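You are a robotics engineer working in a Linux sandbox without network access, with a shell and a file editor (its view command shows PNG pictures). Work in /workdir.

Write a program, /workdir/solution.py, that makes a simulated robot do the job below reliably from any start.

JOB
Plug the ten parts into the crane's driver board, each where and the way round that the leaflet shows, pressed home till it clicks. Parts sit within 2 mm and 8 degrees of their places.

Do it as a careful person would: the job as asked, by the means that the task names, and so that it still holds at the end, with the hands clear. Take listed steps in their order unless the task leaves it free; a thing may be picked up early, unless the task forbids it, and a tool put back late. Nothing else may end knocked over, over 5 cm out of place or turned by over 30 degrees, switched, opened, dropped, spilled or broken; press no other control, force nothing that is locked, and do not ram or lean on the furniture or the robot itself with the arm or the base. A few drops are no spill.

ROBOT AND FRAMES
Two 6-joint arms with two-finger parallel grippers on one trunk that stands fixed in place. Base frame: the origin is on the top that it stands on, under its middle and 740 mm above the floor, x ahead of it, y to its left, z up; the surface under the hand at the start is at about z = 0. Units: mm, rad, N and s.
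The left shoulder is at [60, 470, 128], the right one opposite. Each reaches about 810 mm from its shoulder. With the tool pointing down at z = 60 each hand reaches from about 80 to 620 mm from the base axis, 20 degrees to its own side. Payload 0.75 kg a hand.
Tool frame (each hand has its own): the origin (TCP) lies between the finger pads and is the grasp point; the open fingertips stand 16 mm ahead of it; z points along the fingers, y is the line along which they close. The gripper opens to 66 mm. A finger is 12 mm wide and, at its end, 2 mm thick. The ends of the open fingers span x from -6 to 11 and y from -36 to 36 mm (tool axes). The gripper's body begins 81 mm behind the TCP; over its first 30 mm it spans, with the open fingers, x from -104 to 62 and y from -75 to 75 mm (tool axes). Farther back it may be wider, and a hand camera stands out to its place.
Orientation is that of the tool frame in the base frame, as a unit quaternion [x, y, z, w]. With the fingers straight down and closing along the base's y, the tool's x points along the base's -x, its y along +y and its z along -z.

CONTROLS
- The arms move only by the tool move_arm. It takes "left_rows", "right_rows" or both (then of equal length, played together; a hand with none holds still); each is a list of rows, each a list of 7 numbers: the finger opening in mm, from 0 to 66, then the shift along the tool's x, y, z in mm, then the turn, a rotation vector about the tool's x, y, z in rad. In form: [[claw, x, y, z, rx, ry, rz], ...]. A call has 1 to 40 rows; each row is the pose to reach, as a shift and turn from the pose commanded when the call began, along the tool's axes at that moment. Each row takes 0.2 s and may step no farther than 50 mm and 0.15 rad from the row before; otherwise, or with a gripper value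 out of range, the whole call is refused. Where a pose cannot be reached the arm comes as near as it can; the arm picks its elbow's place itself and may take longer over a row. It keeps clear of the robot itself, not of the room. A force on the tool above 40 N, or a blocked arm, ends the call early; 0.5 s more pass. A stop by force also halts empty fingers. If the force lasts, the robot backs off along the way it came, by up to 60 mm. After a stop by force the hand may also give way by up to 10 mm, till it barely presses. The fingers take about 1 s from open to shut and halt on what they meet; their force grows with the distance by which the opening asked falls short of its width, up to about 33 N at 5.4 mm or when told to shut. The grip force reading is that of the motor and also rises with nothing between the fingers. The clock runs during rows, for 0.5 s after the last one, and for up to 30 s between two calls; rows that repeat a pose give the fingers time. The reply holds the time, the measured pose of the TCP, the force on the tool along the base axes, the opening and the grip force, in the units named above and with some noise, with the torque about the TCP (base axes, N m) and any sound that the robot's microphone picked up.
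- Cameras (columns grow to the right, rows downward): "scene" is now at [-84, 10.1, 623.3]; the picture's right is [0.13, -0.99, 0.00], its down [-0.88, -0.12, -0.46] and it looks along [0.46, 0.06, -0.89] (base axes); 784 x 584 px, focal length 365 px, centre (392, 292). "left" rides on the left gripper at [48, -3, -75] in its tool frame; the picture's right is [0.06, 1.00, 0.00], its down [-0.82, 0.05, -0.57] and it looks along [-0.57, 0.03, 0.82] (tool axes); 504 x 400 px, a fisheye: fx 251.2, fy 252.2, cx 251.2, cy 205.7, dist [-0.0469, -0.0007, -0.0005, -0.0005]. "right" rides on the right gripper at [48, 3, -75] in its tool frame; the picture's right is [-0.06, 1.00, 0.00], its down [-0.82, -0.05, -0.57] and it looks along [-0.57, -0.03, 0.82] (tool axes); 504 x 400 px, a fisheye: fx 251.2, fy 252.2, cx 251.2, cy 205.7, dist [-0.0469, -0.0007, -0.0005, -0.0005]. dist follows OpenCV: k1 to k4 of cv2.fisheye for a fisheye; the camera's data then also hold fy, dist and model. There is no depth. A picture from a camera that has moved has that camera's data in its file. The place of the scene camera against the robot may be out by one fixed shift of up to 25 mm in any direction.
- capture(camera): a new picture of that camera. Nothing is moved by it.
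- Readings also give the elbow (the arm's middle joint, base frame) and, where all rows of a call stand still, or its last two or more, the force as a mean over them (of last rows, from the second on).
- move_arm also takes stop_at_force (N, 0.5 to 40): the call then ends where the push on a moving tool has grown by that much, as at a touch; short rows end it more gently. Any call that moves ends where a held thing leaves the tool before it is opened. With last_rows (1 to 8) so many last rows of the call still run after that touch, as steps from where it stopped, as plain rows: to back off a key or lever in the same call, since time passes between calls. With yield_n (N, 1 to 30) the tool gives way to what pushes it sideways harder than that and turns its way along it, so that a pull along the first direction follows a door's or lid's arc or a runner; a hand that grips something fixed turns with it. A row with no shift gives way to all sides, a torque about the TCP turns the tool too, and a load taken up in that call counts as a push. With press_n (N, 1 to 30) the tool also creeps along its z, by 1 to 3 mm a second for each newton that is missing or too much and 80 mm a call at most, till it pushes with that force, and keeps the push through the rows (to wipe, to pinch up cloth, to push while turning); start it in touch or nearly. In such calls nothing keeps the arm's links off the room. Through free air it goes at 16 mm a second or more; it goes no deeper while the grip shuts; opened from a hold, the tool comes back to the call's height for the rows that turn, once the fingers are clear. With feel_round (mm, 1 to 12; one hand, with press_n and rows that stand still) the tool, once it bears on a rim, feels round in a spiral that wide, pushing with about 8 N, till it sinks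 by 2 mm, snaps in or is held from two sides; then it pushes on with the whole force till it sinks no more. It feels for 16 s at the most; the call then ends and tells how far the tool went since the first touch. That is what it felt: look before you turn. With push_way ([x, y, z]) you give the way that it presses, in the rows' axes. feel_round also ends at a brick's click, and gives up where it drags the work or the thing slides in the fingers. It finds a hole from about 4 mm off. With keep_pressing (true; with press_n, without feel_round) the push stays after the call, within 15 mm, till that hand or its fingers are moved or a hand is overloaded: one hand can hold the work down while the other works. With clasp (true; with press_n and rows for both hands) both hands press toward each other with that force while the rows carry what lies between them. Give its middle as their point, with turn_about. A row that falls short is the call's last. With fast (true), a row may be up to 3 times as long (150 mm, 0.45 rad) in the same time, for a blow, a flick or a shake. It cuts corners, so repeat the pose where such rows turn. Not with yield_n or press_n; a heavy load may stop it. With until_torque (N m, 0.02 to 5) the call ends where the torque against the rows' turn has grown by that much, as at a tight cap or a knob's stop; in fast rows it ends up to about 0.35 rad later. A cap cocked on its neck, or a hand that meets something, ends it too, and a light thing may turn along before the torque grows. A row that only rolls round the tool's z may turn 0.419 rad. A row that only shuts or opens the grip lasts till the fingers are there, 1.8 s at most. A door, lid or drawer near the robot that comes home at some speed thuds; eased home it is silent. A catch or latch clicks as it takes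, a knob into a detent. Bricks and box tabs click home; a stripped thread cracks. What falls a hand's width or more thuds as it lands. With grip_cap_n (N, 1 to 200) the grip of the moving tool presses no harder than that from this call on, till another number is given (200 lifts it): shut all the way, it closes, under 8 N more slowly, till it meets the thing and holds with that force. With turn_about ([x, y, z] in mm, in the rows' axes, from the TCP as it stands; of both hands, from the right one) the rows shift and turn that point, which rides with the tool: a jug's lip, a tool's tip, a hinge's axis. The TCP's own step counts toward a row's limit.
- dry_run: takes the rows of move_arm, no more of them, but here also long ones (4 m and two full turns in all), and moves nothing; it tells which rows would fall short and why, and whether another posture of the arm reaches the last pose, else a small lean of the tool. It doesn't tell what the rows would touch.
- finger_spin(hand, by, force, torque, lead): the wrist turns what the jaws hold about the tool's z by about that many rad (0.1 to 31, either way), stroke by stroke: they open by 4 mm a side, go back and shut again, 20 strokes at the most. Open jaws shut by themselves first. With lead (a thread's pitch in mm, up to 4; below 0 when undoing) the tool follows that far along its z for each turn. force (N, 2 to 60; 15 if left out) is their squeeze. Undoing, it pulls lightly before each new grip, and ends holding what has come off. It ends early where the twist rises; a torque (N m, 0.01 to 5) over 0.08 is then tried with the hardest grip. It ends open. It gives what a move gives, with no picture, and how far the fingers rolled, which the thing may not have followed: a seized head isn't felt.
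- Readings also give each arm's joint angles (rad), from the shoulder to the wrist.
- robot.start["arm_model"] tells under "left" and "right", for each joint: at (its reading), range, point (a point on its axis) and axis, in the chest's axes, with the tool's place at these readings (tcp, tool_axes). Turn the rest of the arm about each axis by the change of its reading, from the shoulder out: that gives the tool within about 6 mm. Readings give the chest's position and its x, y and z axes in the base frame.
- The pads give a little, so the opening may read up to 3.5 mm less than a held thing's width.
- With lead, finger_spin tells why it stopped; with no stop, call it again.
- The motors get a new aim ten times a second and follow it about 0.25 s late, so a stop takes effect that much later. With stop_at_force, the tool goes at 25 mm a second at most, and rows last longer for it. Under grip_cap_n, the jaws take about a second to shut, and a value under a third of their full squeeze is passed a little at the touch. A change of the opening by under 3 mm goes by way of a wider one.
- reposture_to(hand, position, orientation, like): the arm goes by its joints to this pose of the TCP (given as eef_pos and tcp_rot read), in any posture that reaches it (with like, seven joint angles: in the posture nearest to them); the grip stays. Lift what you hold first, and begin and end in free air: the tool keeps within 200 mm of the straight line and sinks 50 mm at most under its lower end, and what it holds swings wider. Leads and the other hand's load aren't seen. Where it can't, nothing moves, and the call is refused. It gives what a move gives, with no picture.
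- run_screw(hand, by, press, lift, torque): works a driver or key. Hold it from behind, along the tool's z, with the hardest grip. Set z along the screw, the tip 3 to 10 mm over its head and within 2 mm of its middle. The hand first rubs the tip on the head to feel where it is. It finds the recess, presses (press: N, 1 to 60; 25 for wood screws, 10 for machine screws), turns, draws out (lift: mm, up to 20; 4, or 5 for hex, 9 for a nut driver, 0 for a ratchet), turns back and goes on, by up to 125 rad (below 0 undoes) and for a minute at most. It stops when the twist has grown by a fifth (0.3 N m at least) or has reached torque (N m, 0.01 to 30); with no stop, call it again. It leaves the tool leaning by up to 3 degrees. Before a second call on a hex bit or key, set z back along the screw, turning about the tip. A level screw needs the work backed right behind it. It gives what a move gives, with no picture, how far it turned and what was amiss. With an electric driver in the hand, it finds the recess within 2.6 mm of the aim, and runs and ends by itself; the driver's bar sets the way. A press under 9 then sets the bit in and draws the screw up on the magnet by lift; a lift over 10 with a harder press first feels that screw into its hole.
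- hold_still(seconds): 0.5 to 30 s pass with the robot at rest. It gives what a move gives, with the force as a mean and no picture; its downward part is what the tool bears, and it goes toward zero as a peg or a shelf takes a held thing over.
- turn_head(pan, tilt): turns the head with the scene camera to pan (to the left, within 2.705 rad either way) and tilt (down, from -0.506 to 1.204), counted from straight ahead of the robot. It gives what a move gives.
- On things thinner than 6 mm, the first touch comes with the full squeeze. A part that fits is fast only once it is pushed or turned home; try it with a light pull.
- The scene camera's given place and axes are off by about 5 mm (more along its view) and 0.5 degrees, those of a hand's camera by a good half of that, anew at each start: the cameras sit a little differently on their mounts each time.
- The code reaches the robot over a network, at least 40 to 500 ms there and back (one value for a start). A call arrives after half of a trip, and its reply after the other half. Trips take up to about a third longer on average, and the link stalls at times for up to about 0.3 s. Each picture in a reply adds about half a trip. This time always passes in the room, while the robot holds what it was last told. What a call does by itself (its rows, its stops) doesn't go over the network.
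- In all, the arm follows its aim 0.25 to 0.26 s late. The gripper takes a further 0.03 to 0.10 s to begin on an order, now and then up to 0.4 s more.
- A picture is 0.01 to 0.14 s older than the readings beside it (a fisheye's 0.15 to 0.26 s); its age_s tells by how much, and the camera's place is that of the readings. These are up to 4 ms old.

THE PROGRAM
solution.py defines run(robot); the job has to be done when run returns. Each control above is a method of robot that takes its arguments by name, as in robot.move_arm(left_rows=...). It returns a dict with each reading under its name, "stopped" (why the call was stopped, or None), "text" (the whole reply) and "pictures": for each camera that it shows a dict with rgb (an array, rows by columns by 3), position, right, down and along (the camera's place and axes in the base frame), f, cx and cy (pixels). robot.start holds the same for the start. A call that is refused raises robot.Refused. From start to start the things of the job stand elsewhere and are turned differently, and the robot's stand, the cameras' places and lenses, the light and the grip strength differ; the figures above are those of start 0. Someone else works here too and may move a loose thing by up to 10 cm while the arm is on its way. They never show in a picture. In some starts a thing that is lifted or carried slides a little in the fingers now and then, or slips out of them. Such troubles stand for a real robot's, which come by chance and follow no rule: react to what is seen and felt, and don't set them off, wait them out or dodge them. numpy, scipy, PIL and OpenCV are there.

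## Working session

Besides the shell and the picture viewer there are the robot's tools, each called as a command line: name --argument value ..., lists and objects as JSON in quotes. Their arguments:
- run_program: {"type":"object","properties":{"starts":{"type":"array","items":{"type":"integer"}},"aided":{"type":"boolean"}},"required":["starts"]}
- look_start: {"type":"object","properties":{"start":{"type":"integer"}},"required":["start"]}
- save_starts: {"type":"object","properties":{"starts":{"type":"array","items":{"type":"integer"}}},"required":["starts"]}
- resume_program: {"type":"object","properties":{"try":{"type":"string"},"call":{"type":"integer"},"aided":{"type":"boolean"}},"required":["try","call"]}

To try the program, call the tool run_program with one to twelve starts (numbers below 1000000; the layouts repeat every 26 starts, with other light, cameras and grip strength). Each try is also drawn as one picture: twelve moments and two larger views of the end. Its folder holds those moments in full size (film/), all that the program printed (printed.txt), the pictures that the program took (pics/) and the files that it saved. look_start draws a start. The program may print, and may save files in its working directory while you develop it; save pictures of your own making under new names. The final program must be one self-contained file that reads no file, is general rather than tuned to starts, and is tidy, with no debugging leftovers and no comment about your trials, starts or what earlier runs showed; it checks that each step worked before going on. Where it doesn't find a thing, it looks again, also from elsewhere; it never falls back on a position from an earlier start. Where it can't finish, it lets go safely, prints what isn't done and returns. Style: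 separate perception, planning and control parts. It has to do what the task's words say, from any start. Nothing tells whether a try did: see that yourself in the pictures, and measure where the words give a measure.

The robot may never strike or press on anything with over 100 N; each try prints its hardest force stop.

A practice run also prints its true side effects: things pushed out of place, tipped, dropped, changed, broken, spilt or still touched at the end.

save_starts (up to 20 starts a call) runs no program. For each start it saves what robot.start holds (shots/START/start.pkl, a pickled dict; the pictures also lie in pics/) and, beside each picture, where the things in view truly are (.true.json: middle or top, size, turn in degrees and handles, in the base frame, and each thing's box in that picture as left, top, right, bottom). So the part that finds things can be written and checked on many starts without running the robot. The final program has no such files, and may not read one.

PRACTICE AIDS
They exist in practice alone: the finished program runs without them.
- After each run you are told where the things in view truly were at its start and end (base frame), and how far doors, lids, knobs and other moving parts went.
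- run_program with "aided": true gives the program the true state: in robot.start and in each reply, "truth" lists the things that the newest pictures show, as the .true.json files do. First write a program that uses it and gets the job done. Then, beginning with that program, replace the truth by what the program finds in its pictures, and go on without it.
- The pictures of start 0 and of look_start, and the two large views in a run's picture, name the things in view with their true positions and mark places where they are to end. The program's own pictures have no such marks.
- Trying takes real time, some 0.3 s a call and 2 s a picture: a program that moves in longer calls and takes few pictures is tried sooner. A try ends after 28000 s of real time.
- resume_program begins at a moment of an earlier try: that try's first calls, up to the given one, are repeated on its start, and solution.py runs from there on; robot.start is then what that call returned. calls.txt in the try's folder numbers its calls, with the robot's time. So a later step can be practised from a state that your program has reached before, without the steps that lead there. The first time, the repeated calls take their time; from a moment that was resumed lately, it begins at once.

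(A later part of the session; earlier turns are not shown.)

run_program --starts '[0]' --aided true

```text
start 0: the program ran to its end; ended at 41 s after 38 calls; force stops 0; side effects: none; picture: runs/004_start0/film.png
truly, at the start (base frame, mm): processor module middle [412.0, 52.0, 15.0], turned 108.0 degrees; amplifier module middle [145.0, 26.0, 12.0], turned 148.0 degrees; amplifier module middle [446.0, -176.0, 9.0], turned 158.0 degrees; display module middle [324.0, -89.0, 14.0], turned 149.0 degrees; plug-in relay middle [109.0, -29.0, 14.0], turned -169.0 degrees; plug-in relay middle [240.0, -12.0, 14.0], turned -170.0 degrees; flat fuse middle [552.0, -124.0, 3.0], turned 122.0 degrees; short terminal plug middle [352.0, 68.0, 17.0], turned 143.0 degrees; long terminal plug middle [285.0, -177.0, 7.0], turned 4.0 degrees; speed knob middle [327.0, -19.0, 14.0], turned 12.0 degrees; blue club t-shirt middle [305.0, -315.0, 31.0], its own corners (two of the hem, then the upper outer ends) [[301.0, -311.0, 31.0], [307.0, -329.0, 1.0], [326.0, -258.0, 1.0], [361.0, -409.0, 1.0]], the middle of its top edge [373.0, -320.0, 2.0], 19% lying open; antistatic parts board middle [360.0, -35.0, 6.0], turned -90.0 degrees; socketed circuit board middle [360.0, 225.0, 17.0], turned -90.0 degrees; leaflet middle [601.0, 189.0, 133.0], turned -89.0 degrees
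truly, at the end (base frame, mm): processor module middle [412.0, 52.0, 15.0], turned 108.0 degrees; amplifier module middle [145.0, 26.0, 12.0], turned 148.0 degrees; amplifier module middle [446.0, -176.0, 9.0], turned 158.0 degrees; display module middle [324.0, -89.0, 14.0], turned 149.0 degrees; plug-in relay middle [109.0, -29.0, 14.0], turned -169.0 degrees; plug-in relay middle [240.0, -12.0, 14.0], turned -170.0 degrees; flat fuse middle [552.0, -124.0, 3.0], turned 122.0 degrees; short terminal plug middle [352.0, 68.0, 17.0], turned 143.0 degrees; long terminal plug middle [285.0, -177.0, 7.0], turned 4.0 degrees; speed knob middle [327.0, -19.0, 14.0], turned 12.0 degrees; socketed circuit board middle [360.0, 225.0, 17.0], turned -90.0 degrees; blue club t-shirt middle [305.0, -315.0, 31.0], its own corners (two of the hem, then the upper outer ends) [[301.0, -311.0, 31.0], [307.0, -329.0, 1.0], [326.0, -258.0, 1.0], [361.0, -409.0, 1.0]], the middle of its top edge [373.0, -320.0, 2.0], 19% lying open; leaflet middle [601.0, 189.0, 133.0], turned -89.0 degrees; antistatic parts board middle [360.0, -35.0, 6.0], turned -90.0 degrees
390, 225, 65] err [-0.6 30.2  1.5] [-0.8  -0.23 -0.23] None [] [-12.0, 8.2, -1.8] 1.6
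cap left 1.81
left [390, 170, 65] err [-2.1 30.8  3.4] [-0.69 -0.11 -0.23] None [] [-12.6, 10.9, -1.8] 1.56
cap left 2.5
left [340, 225, 110] err [ 0.5 26.8 -5. ] [-0.23  0.34 -0.23] None [] [11.7, -10.8, -1.3] 1.6
cap left 1.67
taken
[{'name': 'processor module', 'centre': [412.0, 52.0, 15.0], 'size': [45.0, 20.0, 18.0], 'yaw': 108.0, 'tilt': 0, 'foot_top_z': [6.0, 24.0]}, {'name': 'amplifier module', 'centre': [145.0, 26.0, 12.0], 'size': [22.0, 17.0, 24.0], 'yaw': 148.0, 'tilt': 0, 'foot_top_z': [0.0, 24.0]}, {'name': 'amplifier module', 'centre': [446.0, -176.0, 9.0], 'size': [22.0, 17.0, 24.0], 'yaw': 158.0, 'tilt': 103, 'foot_top_z': [-2.0, 20.0]}, {'name': 'display module', 'centre': [324.0, -89.0, 14.0], 'size': [38.0, 26.0, 16.0], 'yaw': 149.0, 'tilt': 0, 'foot_top_z': [6.0, 22.0]}, {'name': 'plug-in relay', 'centre': [109.0, -29.0, 14.0], 'size': [14.0, 28.0, 28.0], 'yaw': -169.0, 'tilt': 0, 'foot_top_z': [0.0, 28.0]}, {'name': 'plug-in relay', 'centre': [240.0, -12.0, 14.0], 'size': [14.0, 28.0, 28.0], 'yaw': -170.0, 'tilt': 2, 'foot_top_z': [0.0, 29.0]}, {'name': 'flat fuse', 'centre': [552.0, -124.0, 3.0], 'size': [19.0, 5.0, 19.0], 'yaw': 122.0, 'tilt': 90, 'foot_top_z': [0.0, 5.0]}, {'name': 'short terminal plug', 'centre': [352.0, 68.0, 17.0], 'size': [13.0, 14.0, 21.0], 'yaw': 143.0, 'tilt': 0, 'foot_top_z': [6.0, 27.0]}, {'name': 'long terminal plug', 'centre': [285.0, -177.0, 7.0], 'size': [28.0, 14.0, 21.0], 'yaw': 4.0, 'tilt': 90, 'foot_top_z': [0.0, 14.0]}, {'name': 'speed knob', 'centre': [327.0, -19.0, 14.0], 'size': [19.0, 19.0, 16.0], 'yaw': 12.0, 'tilt': 0, 'foot_top_z': [6.0, 22.0]}, {'name': 'socketed circuit board', 'centre': [360.0, 225.0, 17.0], 'size': [220.0, 150.0, 35.0], 'yaw': -90.0, 'tilt': 0, 'foot_top_z': [0.0, 35.0]}, {'name': 'blue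 club t-shirt', 'centre': [305.0, -315.0, 31.0], 'corners': [[210.0, -339.0, 33.0], [388.0, -402.0, 20.0], [418.0, -259.0, 2.0], [219.0, -204.0, 1.0]], 'top_z': 104.0, 'own_corners': [[301.0, -311.0, 31.0], [307.0, -329.0, 1.0], [326.0, -258.0, 1.0], [361.0, -409.0, 1.0]], 'lies_open': 0.19, 'neck': [373.0, -320.0, 2.0]}, {'name': 'leaflet', 'centre': [601.0, 189.0, 133.0], 'size': [420.0, 193.0, 265.0], 'yaw': -89.0, 'tilt': 0, 'foot_top_z': [0.0, 265.0]}, {'name': 'antistatic parts board', 'centre': [360.0, -35.0, 6.0], 'size': [230.0, 220.0, 12.0], 'yaw': -90.0, 'tilt': 0, 'foot_top_z': [0.0, 12.0]}]
```

```bash
cd /workdir; ls -R runs/004_start0 | head -100 | tr '\n' ' '; cut -c1-300 runs/004_start0/printed.txt | head -60; head -5 runs/004_start0/calls.txt | cut -c1-300
```

```text
runs/004_start0: calls.txt film film.png pics printed.txt solution.py  runs/004_start0/film: 00_0s.png 01_4s.png 02_4s.png 03_10s.png 04_16s.png 05_23s.png 06_23s.png 07_28s.png 08_33s.png 09_39s.png 10_39s.png 11_41s.png  runs/004_start0/pics: 000_left.json 000_left.png 000_right.json 000_right.png 000_scene.json 000_scene.png 002_scene.json 002_scene.png 004_left.json 004_left.png 006_left.json 006_left.png 009_left.json 009_left.png 011_left.json 011_left.png 013_left.json 013_left.png 016_left.json 016_left.png 018_left.json 018_left.png 020_left.json 020_left.png 023_left.json 023_left.png 025_left.json 025_left.png 027_left.json 027_left.png 030_left.json 030_left.png 032_left.json 032_left.png 035_left.json 035_left.png 037_left.json 037_left.png 039_left.json 039_left.png 042_left.json 042_left.png 044_left.json 044_left.png /workdir/runs/004_start0 ['Refused', 'start']
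left [330, 420, 220] err [ 2.  0. -3.] [-0.57  0.46  0.11] None [] [12.0, -3.4, 4.8] 3.0
time_s: 3.5
left_eef_pos: [332.0, 420.0, 217.0]
left_tcp_rot: [-0.001, 1.0, -0.005, -0.004]
left_ft_force: [12.0, -3.4, 4.8]
left_mean force: [12.29, -2.83, 4.77]
left_wrist_torque: [0.11, 0.02, 0.02]
left_grip_width: 66.0
left_gripper_force: 0.0
left_joint angles: [0.173, -0.267, 0.0, 1.892, 0.012, 1.524, 0.175]
left_elbow: [38.8, 473.9, 433.0]
right_eef_pos: [368.7, -198.4, 216.1]
right_tcp_rot: [-0.001, 1.0, -0.005, -0.004]
right_ft_force: [-0.8, -2.2, -1.8]
right_mean force: [-0.98, -1.71, -1.81]
right_wrist_torque: [0.14, -0.11, -0.01]
right_grip_width: 66.0
right_gripper_force: 0.1
right_joint angles: [0.723, 0.185, 0.0, 1.374, -0.002, 1.597, 0.721]
right_elbow: [144.9, -395.2, 412.0]
left joints allow a turn about the tool's z of: [3.142, -2.793]
chest position: [-0.2, -0.0, 127.9]
chest axes: [[1.0, 0.0, 0.0], [0.0, 1.0, 0.0], [0.0, 0.0, 1.0]]
head pan, tilt: [0.131, 1.093]
cap scene 1.59
taken
dict_keys(['stopped', 'text', 'taken', 'truth', 'pictures'])
left [520, 330, 260] err [-2.2  2.7  1.5] [-0.75  0.57  0.15] None [] [-11.5, 4.7, -6.2] 2.56
cap left 1.77
left [520, 240, 260] err [-3.3  1.9  1.3] [-0.8  0.2 -0.1] None [] [-14.7, 10.4, -9.1] 1.57
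cap left 1.29
left [520, 150, 260] err [-2.8  1.8  3.3] [-0.58  0.2  -0.04] None [] [-15.9, 16.6, -10.8] 1.48
cap left 1.56
left [520, 60, 260] err [-0.8 31.5  2.2] [-0.47  0.34 -0.01] None [] [-4.2, 6.2, -1.2] 1.39
cap left 1.28
left [470, 60, 170] err [  0.   30.2 -14. ] [0.89 1.29 0.24] None [] [16.1, -18.0, 2.5] 2.33
cap left 1.25
left [470, 150, 170] err [ -2.8  29.1 -11.6] [0.44 1.04 0.12] None [] [12.8, -14.3, 1.1] 1.55
cap left 2.11
left [470, 240, 170] err [ -0.7  29.5 -10. ] [-0.06  1.18  0.22] None [] [12.1, -10.9, 1.3] 1.59
cap left 1.44
left [470, 330, 170] err [ 0.  30.4 -9.3] [-0.5   1.18  0.1 ] None [] [13.5, -5.7, 1.8] 1.75
cap left 1.62
left [470, 100, 110] err [-1.9 32.   2.8] [-0.34 -0.23 -0.34] None [] [-18.9, 15.7, -5.5] 2.62
cap left 1.93
left [470, 280, 110] err [ -1.1  28.6 -11.5] [-0.11  1.49 -0.23] None [] [17.9, -6.2, 0.5] 2.35
cap left 1.79
left [340, 225, 110] err [-0.7 31.1 -4.4] [ 0.    0.92 -0.23] None [] [13.0, -8.5, 0.9] 1.87
cap left 1.51
left [330, 280, 65] err [-1.4 28.5 -5.5] [-0.11  0.8  -0.34] None [] [10.9, -8.4, -1.7] 2.13
cap left 1.68
left [330, 225, 65] err [-2.4 30.3  0.7] [-0.8  -0.34 -0.23] None [] [-9.1, 8.0, -1.3] 1.43
cap left 1.65
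left [330, 170, 65] err [-0.2 29.5  2.8] [-0.69 -0.23 -0.23] None [] [-9.1, 10.3, -1.6] 1.59
cap left 2.59
left [390, 280, 65] err [-0.7 29.8 -4.8] [-0.11  1.03 -0.34] None [] [11.9, -6.8, -1.4] 2.0
cap left 1.91
left [390, 225, 65] err [-0.6 30.2  1.5] [-0.8  -0.23 -0.23] None [] [-12.0, 8.2, -1.8] 1.6
cap left 1.81
1 3.5 s move_arm
2 3.6 s capture
3 6.4 s move_arm
4 6.6 s capture
5 8.3 s move_arm
```

View /workdir/runs/004_start0/film.png

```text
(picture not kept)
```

```bash
cd /workdir; mkdir -p dev; cat > dev/mont.py <<'E'
import sys,cv2,numpy as np
def mont(ims,cols,out,scale=1):
    h=max(i.shape[0] for i in ims); w=max(i.shape[1] for i in ims)
    ims=[cv2.copyMakeBorder(i,0,h-i.shape[0],0,w-i.shape[1],cv2.BORDER_CONSTANT) for i in ims]
    while len(ims)%cols: ims.append(ims[0]*0)
    m=np.vstack([np.hstack(ims[i:i+cols]) for i in range(0,len(ims),cols)])
    if scale!=1: m=cv2.resize(m,None,fx=scale,fy=scale,interpolation=cv2.INTER_CUBIC if scale>1 else cv2.INTER_AREA)
    cv2.imwrite(out,m)
E
python3 - <<'E'
import sys; sys.path.insert(0,'dev')
from mont import *
d='runs/004_start0/pics/'
mont([cv2.imread(d+f'{n:03d}_left.png')[::-1,::-1] for n in (4,6,9,20,18,16)],3,'/tmp/a.png',1.1)
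mont([cv2.imread(d+'002_scene.png')[0:280,220:480]],1,'/tmp/b.png',4)
E
```

```text
(no output)
```

View /tmp/a.png

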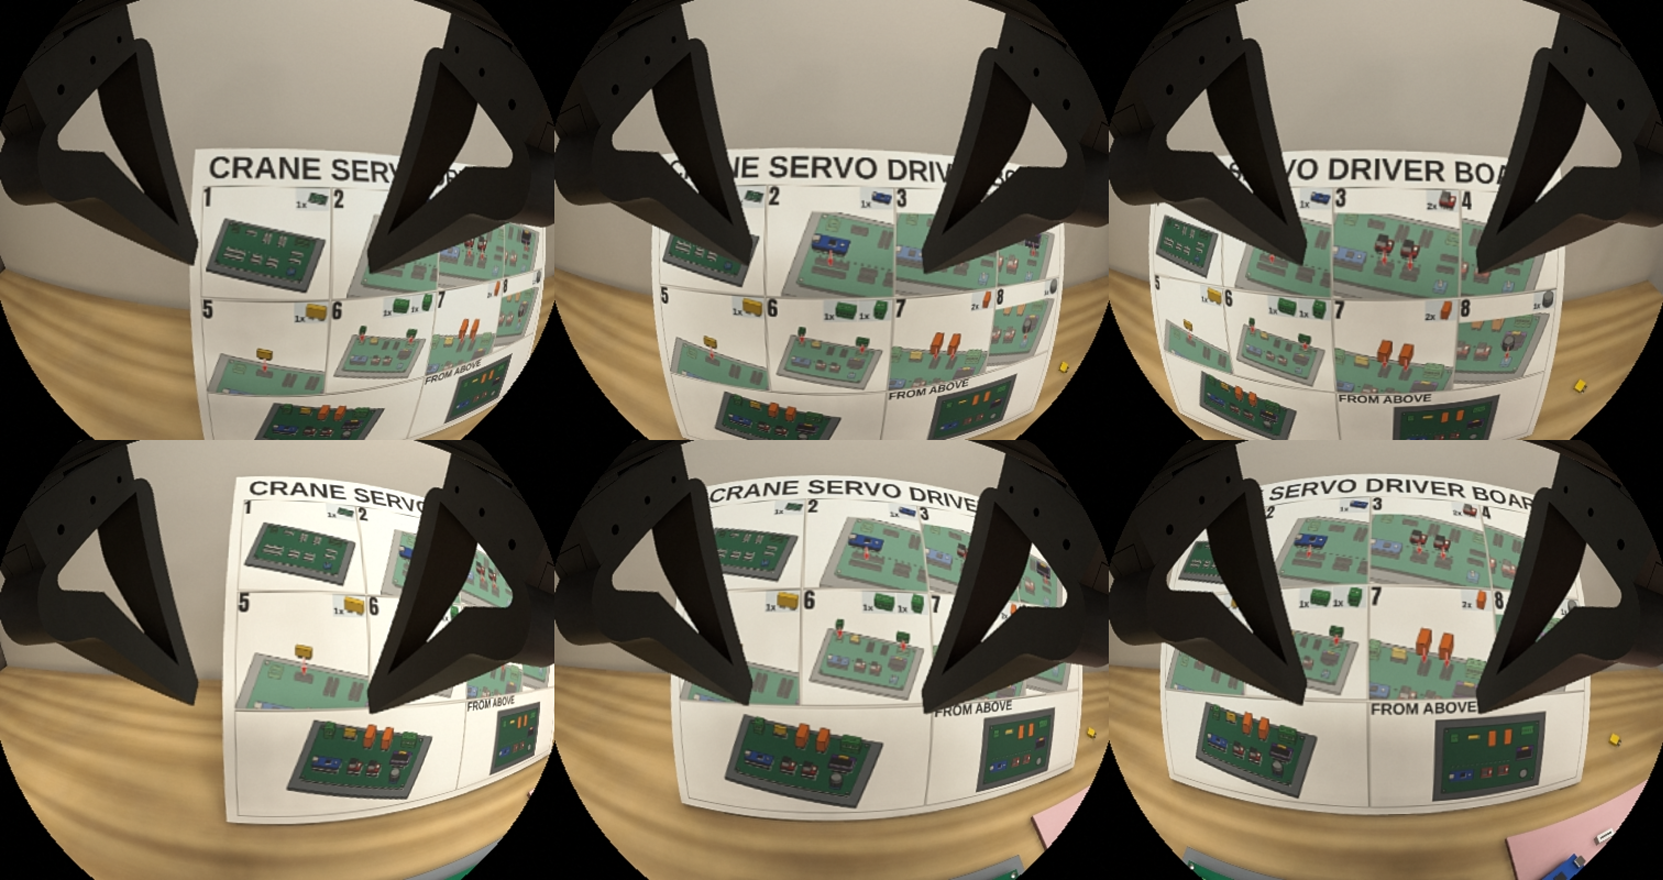

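View /tmp/b.png

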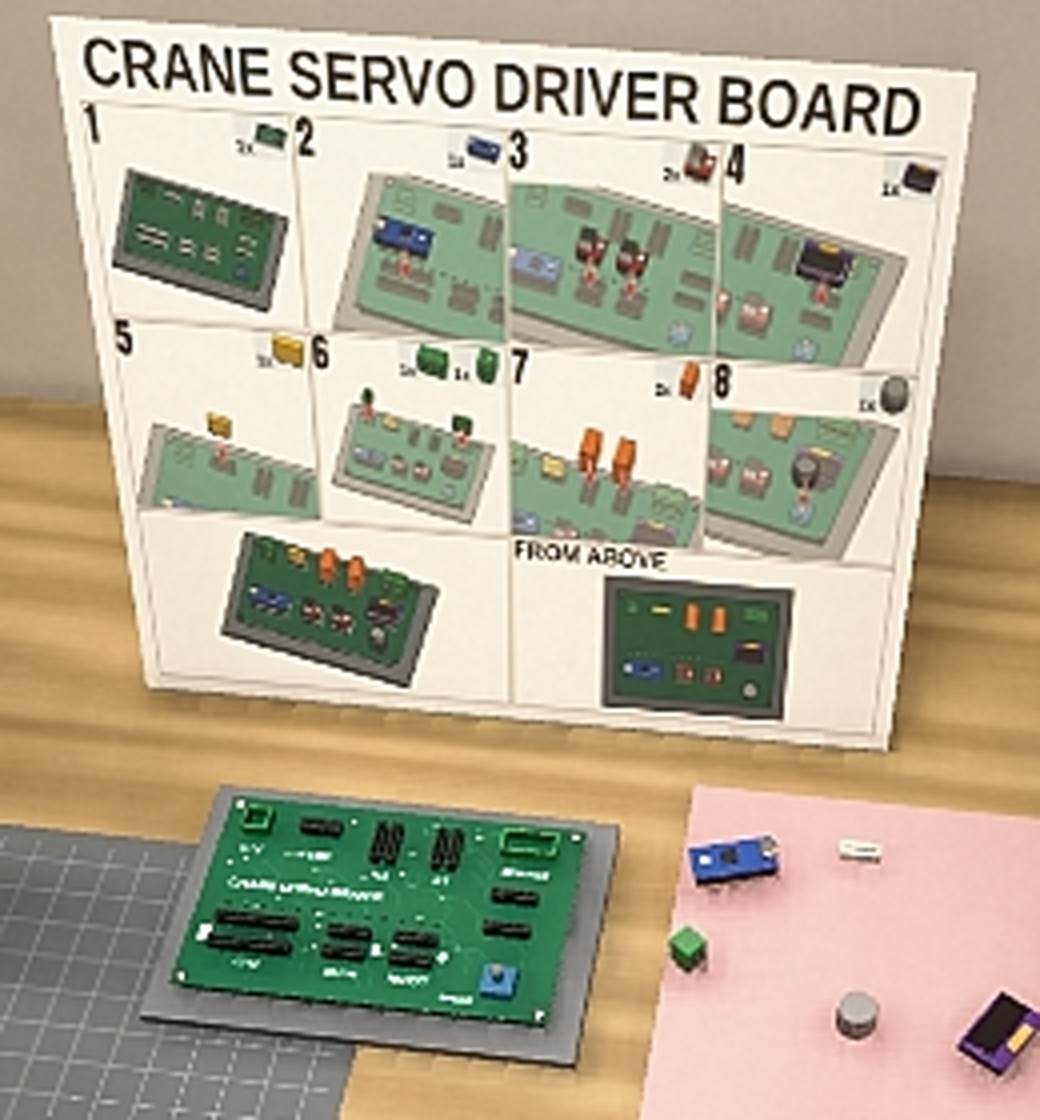

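```bash
cd /workdir; python3 - <<'E'
import sys; sys.path.insert(0,'dev')
from mont import *
d='runs/004_start0/pics/'
mont([cv2.imread(d+f'{n:03d}_left.png')[::-1,::-1] for n in (27,32,42,44)],2,'/tmp/a.png',1.6)
E
```

```text
(no output)
```

View /tmp/a.png

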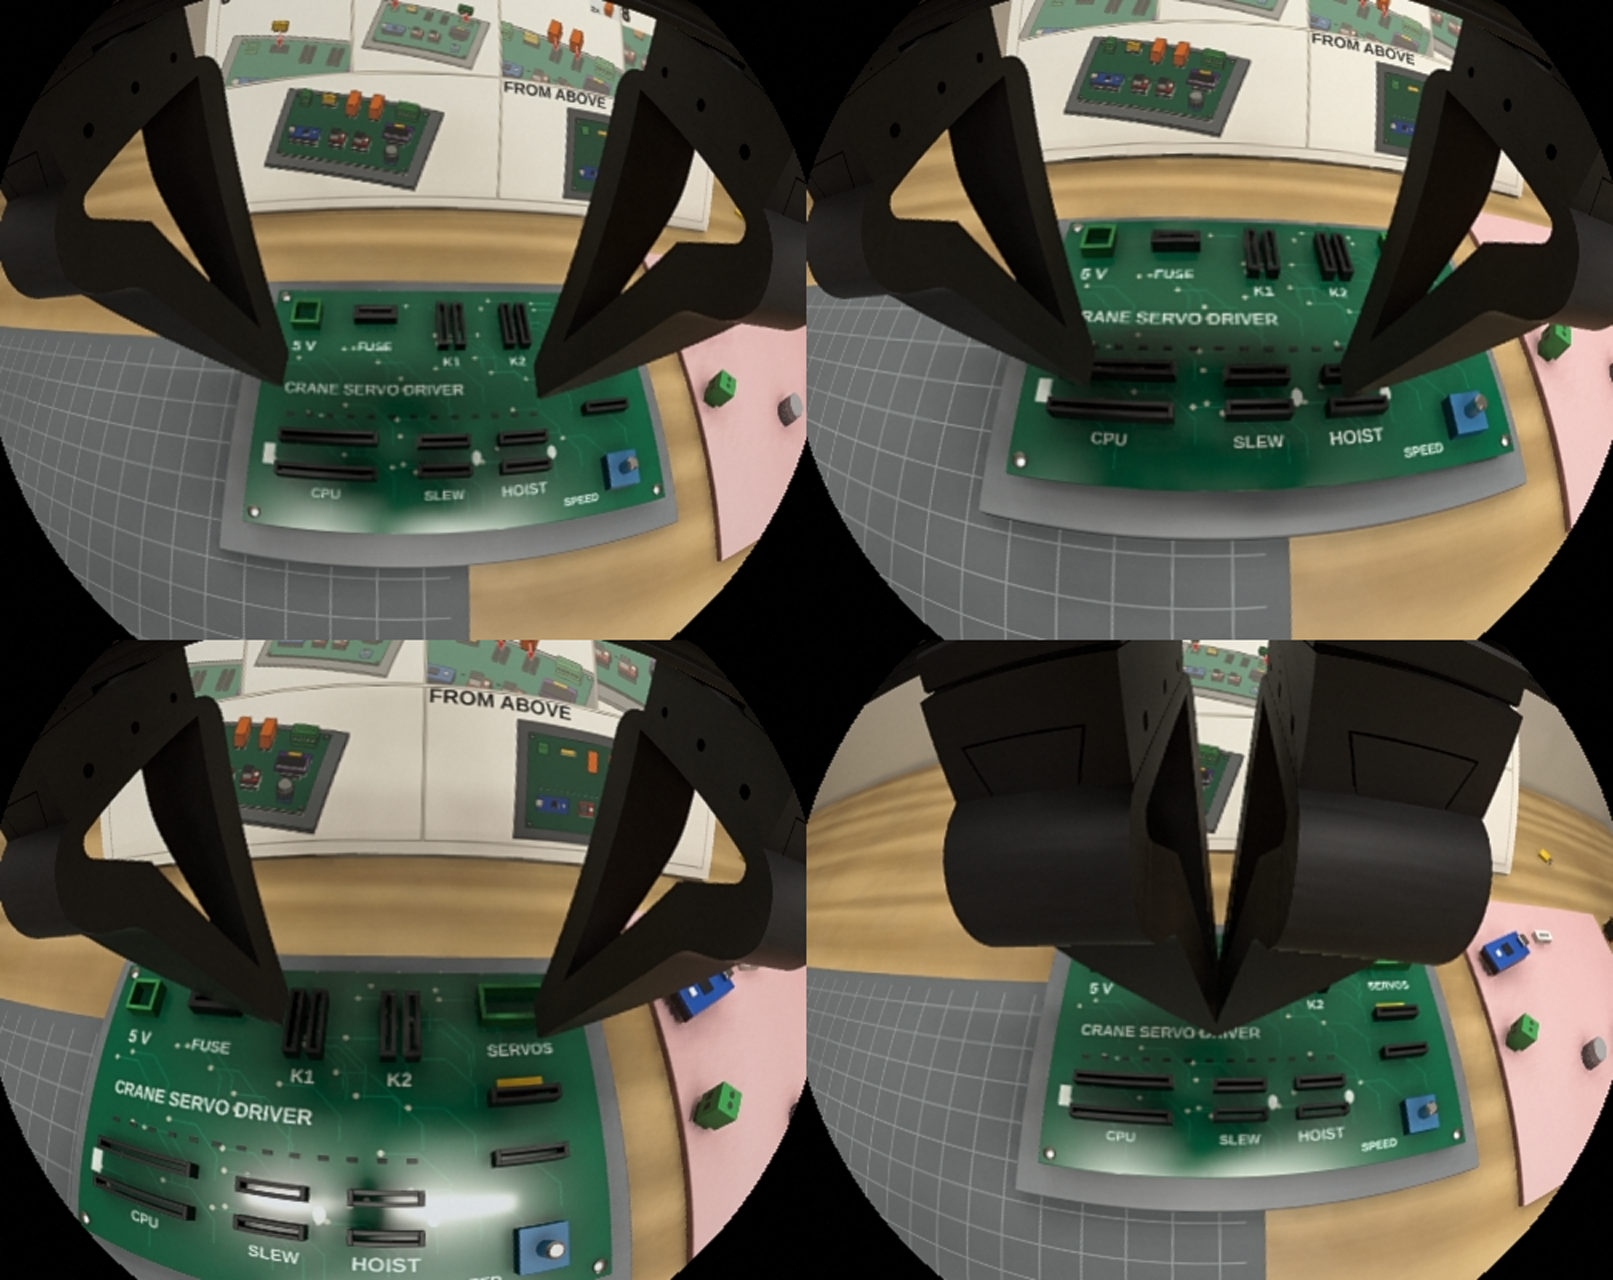

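```bash
cd /workdir; df -h . /tmp | cat; cat > /tmp/a.py <<'E'
import pickle,numpy as np
from scipy.spatial.transform import Rotation as Rot
np.set_printoptions(precision=3,suppress=True,linewidth=150)
for st in (0,5):
  s=pickle.load(open(f'shots/{st}/start.pkl','rb'))
  for h in ('left','right'):
    m=s['arm_model'][h]
    T=np.eye(4)
    for a,p,q in zip(m['axis'],m['point'],m['at']):
        a=np.array(a);p=np.array(p)
        if not a.any(): continue
        if st==0: print(T[:3,:3]@a,T[:3,:3]@p+T[:3,3])
        R=Rot.from_rotvec(-q*a/np.linalg.norm(a)).as_matrix();E=np.eye(4);E[:3,:3]=R;E[:3,3]=p-R@p;T=T@E
    print(h,T[:3,:3]@m['tcp']+T[:3,3],(T[:3,:3]@np.array(m['tool_axes']).T).ravel())
for st in range(26):
  s=pickle.load(open(f'shots/{st}/start.pkl','rb'))
  p=s['pictures']['left'];R=Rot.from_quat(s['left_tcp_rot']).as_matrix()
  q=s['pictures']['right']
  if st<10: print(st,p['f'],p['fy'],p['cx'],p['cy'],p['dist'][0],R.T@(p['position']-s['left_eef_pos']),R.T@p['along'],q['f'],q['cx'],s['pictures']['scene']['f'],s['pictures']['scene']['position'],s['chest position'],s['head pan, tilt'])
E
python3 /tmp/a.py; python3 - <<'E'
import sys; sys.path.insert(0,'dev')
from mont import *
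mont([cv2.imread(f'shots/{n}/pics/000_left.png')[::-1,::-1] for n in range(1,13)],4,'/tmp/a.png',0.8)
E
```

```text
Filesystem      Size  Used Avail Use% Mounted on
/dev/vda        252G  1.5G   80G   2% /
/dev/vda        252G  1.5G   80G   2% /
[ 0.  0. -1.] [ 60. 470. -48.]
[-0.  1.  0.] [ 60. 470.   0.]
[-0.  1.  0.] [119.59  469.947 300.011]
[-0. -0. -1.] [119.551 469.941 500.004]
[ 0.  1. -0.] [119.579 470.008 599.983]
[-0.  0. -1.] [119.58  469.968 704.793]
left [119.499 469.946 799.702] [ 1.     0.001 -0.001 -0.001  1.    -0.     0.001  0.     1.   ]
[0. 0. 1.] [  60. -470.  -48.]
[-0.  1.  0.] [  60. -470.    0.]
[-0.  1.  0.] [ 119.497 -469.974  300.025]
[-0. -0.  1.] [ 119.475 -470.016  500.058]
[-0.  1. -0.] [ 119.413 -470.004  600.037]
[-0. -0.  1.] [ 119.349 -470.007  704.846]
right [ 119.298 -470.071  799.855] [ 1.    -0.001 -0.001  0.001  1.    -0.     0.001  0.     1.   ]
left [119.544 469.935 799.79 ] [ 1.     0.001 -0.001 -0.001  1.    -0.     0.001 -0.     1.   ]
right [ 119.177 -470.018  799.753] [ 1.    -0.001 -0.001  0.001  1.     0.     0.001 -0.     1.   ]
0 251.2 252.2 251.2 205.7 -0.0469 [ 47.007  -2.69  -75.664] [-0.575  0.035  0.818] 251.2 251.2 364.7 [-84.   10.1 623.3] [-0.2, -0.0, 127.9] [0.131, 1.093]
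1 251.2 252.2 251.2 205.7 -0.0469 [ 47.148  -3.036 -75.652] [-0.573  0.033  0.819] 251.2 251.2 296.7 [-86.8  -0.2 620.5] [-0.0, 0.0, 128.1] [-0.002, 1.129]
2 251.2 252.2 251.2 205.7 -0.0469 [ 48.155  -2.841 -75.745] [-0.575  0.035  0.818] 251.2 251.2 311.3 [-81.5  -2.6 624.8] [-0.0, -0.2, 128.0] [-0.031, 1.073]
3 251.2 252.2 251.2 205.7 -0.0469 [ 47.613  -3.048 -75.556] [-0.576  0.034  0.817] 251.2 251.2 393.3 [-65.6  -4.6 641.2] [0.2, -0.1, 128.1] [-0.049, 0.883]
4 251.2 252.2 251.2 205.7 -0.0469 [ 47.003  -3.543 -75.652] [-0.572  0.036  0.82 ] 251.2 251.2 302.0 [-73.4  10.9 633. ] [-0.2, -0.1, 128.1] [0.126, 0.974]
5 251.2 252.2 251.2 205.7 -0.0469 [ 47.706  -2.243 -75.547] [-0.573  0.035  0.819] 251.2 251.2 334.0 [-65.8  -1.9 640.9] [0.1, -0.0, 128.0] [-0.021, 0.888]
6 251.2 252.2 251.2 205.7 -0.0469 [ 47.198  -2.938 -75.457] [-0.574  0.035  0.818] 251.2 251.2 393.4 [-75.6  -2.7 630.2] [0.1, -0.1, 128.1] [-0.033, 1.007]
7 251.2 252.2 251.2 205.7 -0.0469 [ 47.255  -3.042 -75.652] [-0.575  0.036  0.818] 251.2 251.2 328.3 [-80.5 -16.  627. ] [0.2, 0.1, 128.2] [-0.197, 1.045]
8 251.2 252.2 251.2 205.7 -0.0469 [ 47.607  -3.19  -75.665] [-0.575  0.036  0.817] 251.2 251.2 330.9 [-70.4   2.1 635.5] [0.1, -0.1, 127.9] [0.024, 0.946]
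9 251.2 252.2 251.2 205.7 -0.0469 [ 48.01   -2.833 -76.065] [-0.574  0.035  0.818] 251.2 251.2 359.3 [-74.1   0.7 631.6] [0.2, 0.0, 127.9] [0.007, 0.991]
```

View /tmp/a.png

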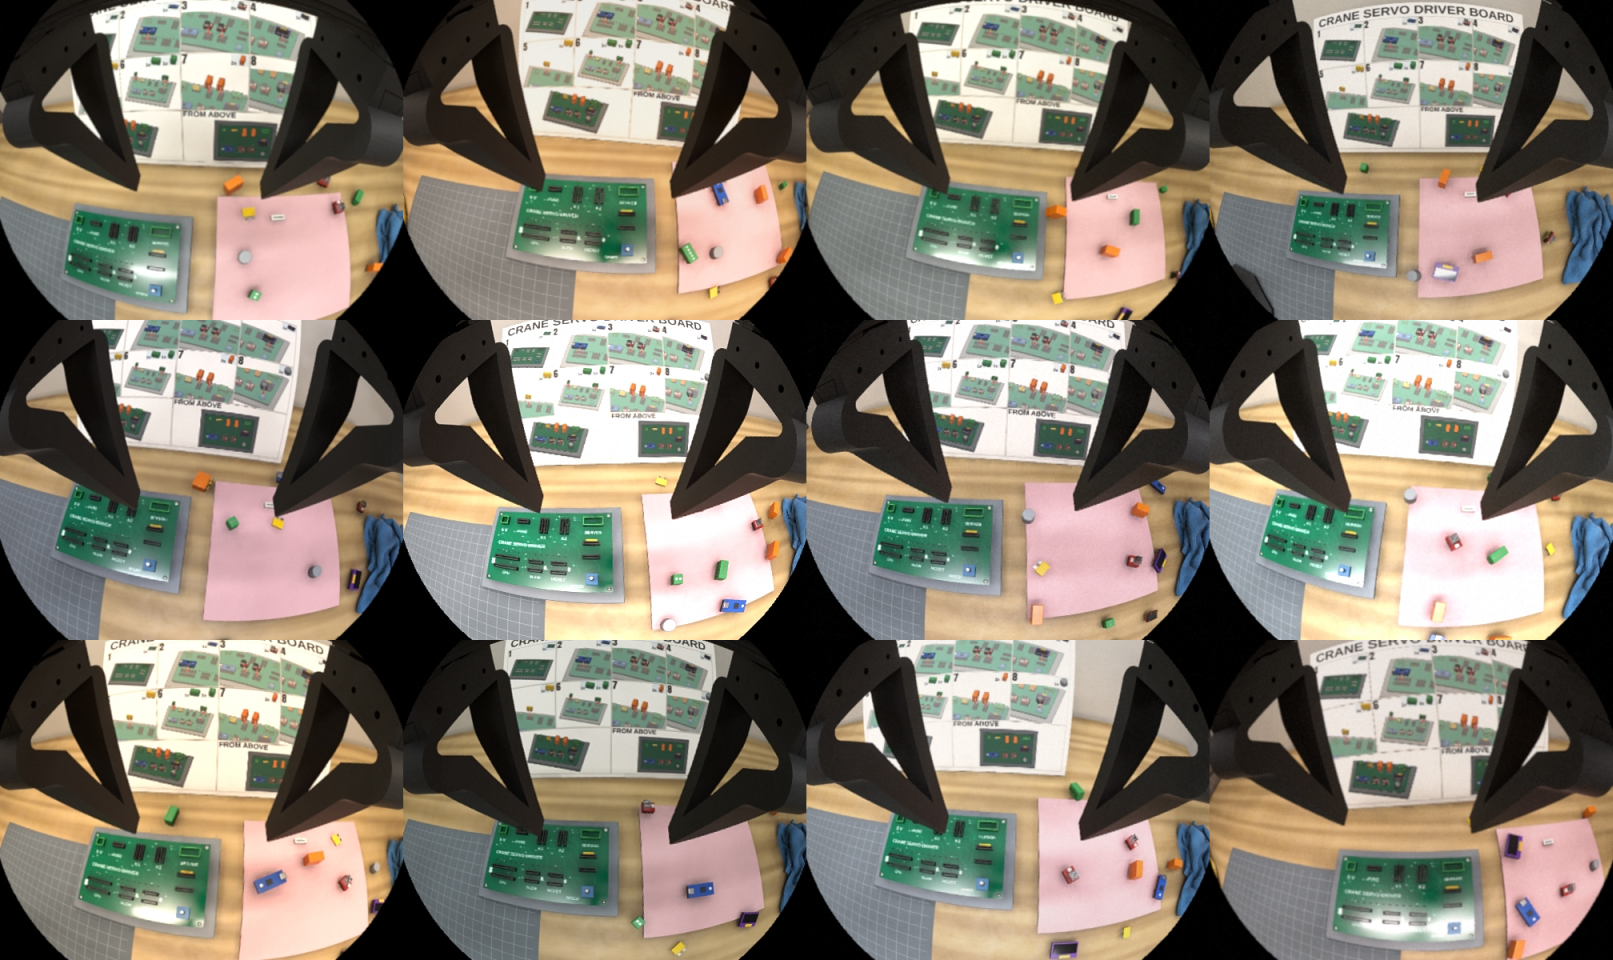

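```bash
cd /workdir; cat > dev/base.py <<'E'
import numpy as np, os, time, pickle, cv2
from scipy.spatial.transform import Rotation as Rot
np.set_printoptions(precision=2,suppress=True,linewidth=170)
def rv(w): return cv2.Rodrigues(np.asarray(w,float))[0]
def logR(R): return Rot.from_matrix(R).as_rotvec()
def Rx(a): return rv([a,0,0])
def Ry(a): return rv([0,a,0])
def Rz(a): return rv([0,0,a])
def SE(R=np.eye(3),p=(0,0,0)):
    T=np.eye(4);T[:3,:3]=R;T[:3,3]=p;return T
inv=np.linalg.inv
D=np.radians
DOWN=np.diag([-1.,1,-1])
SH={'left':np.array([60,470,128.]),'right':np.array([60,-470,128.])}
SG={'left':np.array([-1,1,1,-1,1,-1.]),'right':np.ones(6)}
LO=np.array([-3.054,-1.815,0.035,-3.054,-1.832,-3.054]);HI=np.array([3.054,1.221,3.106,3.054,2.199,3.054])
def fk(h,q):
    R=Rz(q[0])@Ry(q[1]); p=SH[h]+R@[59.55,0,300]
    R=R@Ry(q[2]); p=p+R@[0,0,300]
    R=R@Rz(q[3])@Ry(q[4])@Rz(q[5]); return SE(R,p+R@[0,0,199.8])
def ik(h,T):
    w=T[:3,3]-199.8*T[:3,2]-SH[h]; a=np.hypot(59.55,300); off=np.arctan2(59.55,300); d=np.linalg.norm(w)
    c=(d*d-a*a-9e4)/(600*a)
    if abs(c)>1: return None
    e=np.arccos(c); q0=np.arctan2(w[1],w[0])
    q1=np.arctan2(np.hypot(w[0],w[1]),w[2])-np.arctan2(300*np.sin(e),a+300*np.cos(e))-off; q2=e+off
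    M=(Rz(q0)@Ry(q1+q2)).T@T[:3,:3]
    q=np.array([q0,q1,q2,np.arctan2(M[1,2],M[0,2]),np.arccos(M[2,2]),np.arctan2(M[2,1],-M[2,0])])
    return q
def ok(h,T,m=0.05):
    q=ik(h,T); return q is not None and (q>LO+m).all() and (q<HI-m).all() and q[2]>0.55 and q[4]>0.3
def meas(r,h): return SE(Rot.from_quat(r[h+'_tcp_rot']).as_matrix(),r[h+'_eef_pos'])
def joints(r,h): return np.delete(r[h+'_joint angles'],2)*SG[h]
def camT(p): return SE(np.array([p['right'],p['down'],p['along']]).T,p['position'])
class Log:
    def __init__(s,robot):
        s.robot=robot;s.start=robot.start;s.Refused=robot.Refused;s.f=open('log.pkl','wb');s.note=None;s.n=0;s._put('start',{},robot.start)
    def _put(s,n,k,r):
        r=dict(r); r['pictures']={c:{**p,'rgb':cv2.imencode('.png',p['rgb'])[1]} for c,p in r.get('pictures',{}).items()}
        pickle.dump(dict(n=s.n,call=n,args=k,reply=r,note=s.note,wall=time.time()),s.f); s.f.flush(); s.n+=1
    def __getattr__(s,n):
        def f(**k):
            r=getattr(s.robot,n)(**k); s._put(n,k,r); return r
        return f
def load(run):
    import glob
    out=[];f=open(glob.glob(f'/workdir/runs/{run:03d}_*')[0]+'/log.pkl','rb')
    while True:
        try: e=pickle.load(f)
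        except Exception: return out
        for p in e['reply']['pictures'].values(): p['rgb']=cv2.imdecode(p['rgb'],1)
        out.append(e)
class Arm:
    def __init__(s,robot,h):
        s.robot=robot; s.h=h; s.T=meas(robot.start,h); s.g=66; s.r=robot.start
    def send(s,Ts,**k):
        rows=[]
        for T in Ts:
            M=inv(s.T)@T; rows.append([float(x) for x in (s.g,*M[:3,3],*logR(M[:3,:3]))])
        s.robot.note=dict(h=s.h,cmd=Ts[-1])
        s.r=s.robot.move_arm(**{s.h+'_rows':rows},**k); s.T=Ts[-1]
        if s.r['stopped']: print('STOP',s.r['text'])
        return s.r
    def go(s,*Ts,g=None,hold=2,v=40,**k):
        if g is not None: s.g=g
        P=[];A=s.T
        for T in Ts:
            q0=ik(s.h,A);q1=ik(s.h,T)
            n=1
            while True:
                L=[A]+[fk(s.h,q0+(q1-q0)*i/n) for i in range(1,n+1)]
                if all(np.linalg.norm((inv(a)@b)[:3,3])<v and np.linalg.norm(logR((inv(a)@b)[:3,:3]))<0.145 for a,b in zip(L,L[1:])): break
                n+=1
            P+=L[1:];A=T
        P+=P[-1:]*hold
        for i in range(0,len(P),40): s.send(P[i:i+40],**k)
        return s.r
    def cap(s,tag=None):
        s.robot.note=dict(h=s.h,cmd=s.T,meas=meas(s.r,s.h),q=joints(s.r,s.h),w=s.r[s.h+'_grip_width'],tag=tag)
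        return s.robot.capture(camera=s.h)
E
cat > solution.py <<'E'
import sys; sys.path.insert(0,'/workdir/dev')
from base import *
def tool(p,yaw=0,pitch=0,roll=0): return SE(Rz(D(yaw))@Ry(-D(pitch))@Rx(D(roll))@DOWN,p)
def friction(robot):
    L=Arm(robot,'left')
    T0=tool([360,225,80]); L.go(T0); q0=ik('left',T0)
    for i in range(3):
        robot.note=dict(h='left',cmd=L.T); robot.hold_still(seconds=2)
    for s in list(range(0,10))+list(range(10,-10,-1))+list(range(-10,1)):
        L.send([fk('left',q0+s*np.array([.003,-.003,.003,.005,.005,.005]))])
    print(robot.dry_run(left_rows=[[66,0,0,0,0,0,0]]))
    print(robot.dry_run(left_rows=[[66,-500,0,0,0,0,0]]))
    for g in (60,50,40,30,20,10,5,0,66):
        L.go(T0,g=g); L.cap('finger'); print(g,L.r['left_grip_width'],L.r['time_s'],L.r['left_gripper_force'])
def board(robot):
    L=Arm(robot,'left')
    b=np.array([t for t in robot.start['truth'] if 'socketed' in t['name']][0]['centre'])
    rng=np.random.default_rng(0)
    for yaw in (0,45,90,0,-45,-90,-135,-180,-200):
        for k in range(5):
            T=tool([b[0]+rng.uniform(-45,45),b[1]+rng.uniform(-70,70),rng.uniform(70,110)],yaw+rng.uniform(-15,15),rng.uniform(-20,30),rng.uniform(-15,15))
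            if ok('left',T): L.go(T); L.cap('board')
def parts(robot):
    A={h:Arm(robot,h) for h in ('left','right')}
    home={'left':tool([300,330,180],-40),'right':tool([280,-350,180],40)}
    for h in A: A[h].go(home[h])
    done=set()
    for t in robot.start['truth']:
        if t.get('size',[99])[0]>50 or (t['name'],t['tilt']//45) in done: continue
        done.add((t['name'],t['tilt']//45))
        c=np.array(t['centre']); h='left' if c[1]>0 else 'right'; a=A[h]
        rad=np.degrees(np.arctan2(c[1]-SH[h][1],c[0]-60))
        for dy,pit in ((-150,15),(-100,35),(-50,35),(0,-5),(0,40),(50,35),(100,35),(150,15)):
            T=tool([0,0,0],rad+dy,pit); R=T[:3,:3]
            d=R@[-0.1,0,1]; cam=R@[48,0,-75]
            tipz=48 if c[1]>-130 else 70
            s=(tipz-(R@[5,0,16])[2]+cam[2]-c[2])/-d[2]
            T[:3,3]=c-s*d-cam
            body=T@[0,0,-110,1]
            if ok(h,T) and body[0]<500: a.go(T); a.cap(t)
        a.go(home[h])
def run(robot):
    st=int(os.getcwd().split('start')[-1]); robot=Log(robot); t=time.time()
    {0:friction,10:board}.get(st,parts)(robot)
    print('wall',t,time.time())
E
python3 - <<'E'
import cv2,numpy as np
for st in range(26):
    o=[]
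    for h in ('left','right'):
        g=cv2.imread(f'shots/{st}/pics/000_{h}.png',0).astype(np.float32)[150:330,100:400]
        m=np.hypot(cv2.Sobel(g,-1,1,0),cv2.Sobel(g,-1,0,1))/8; r=cv2.dilate(g,np.ones((7,7)))-cv2.erode(g,np.ones((7,7)))
        f=cv2.imread(f'shots/{st}/pics/000_{h}.png')
        o+=[np.percentile((m/np.maximum(r,1))[r>90],90),(f.max(2)>252).mean()]
    print(st,np.round(o,2),end=' | ')
E
```

```text
0 [0.38 0.   0.3  0.  ] | 1 [0.33 0.08 0.37 0.06] | 2 [0.34 0.03 0.35 0.  ] | 3 [0.33 0.06 0.33 0.14] | 4 [0.35 0.   0.32 0.  ] | 5 [0.36 0.02 0.4  0.03] | 6 [0.4  0.28 0.31 0.12] | 7 [0.37 0.06 0.39 0.05] | 8 [0.38 0.28 0.35 0.16] | 9 [0.36 0.2  0.37 0.  ] | 10 [0.38 0.   0.33 0.11] | 11 [0.35 0.   0.29 0.  ] | 12 [0.31 0.01 0.34 0.21] | 13 [0.3  0.   0.35 0.09] | 14 [0.35 0.   0.39 0.01] | 15 [0.36 0.15 0.4  0.  ] | 16 [0.32 0.   0.36 0.  ] | 17 [0.34 0.16 0.4  0.1 ] | 18 [0.35 0.   0.29 0.  ] | 19 [0.3  0.   0.39 0.13] | 20 [0.34 0.14 0.36 0.  ] | 21 [0.33 0.   0.36 0.14] | 22 [0.38 0.14 0.37 0.09] | 23 [0.33 0.02 0.4  0.09] | 24 [0.41 0.07 0.32 0.11] | 25 [0.38 0.13 0.37 0.  ] | 
```

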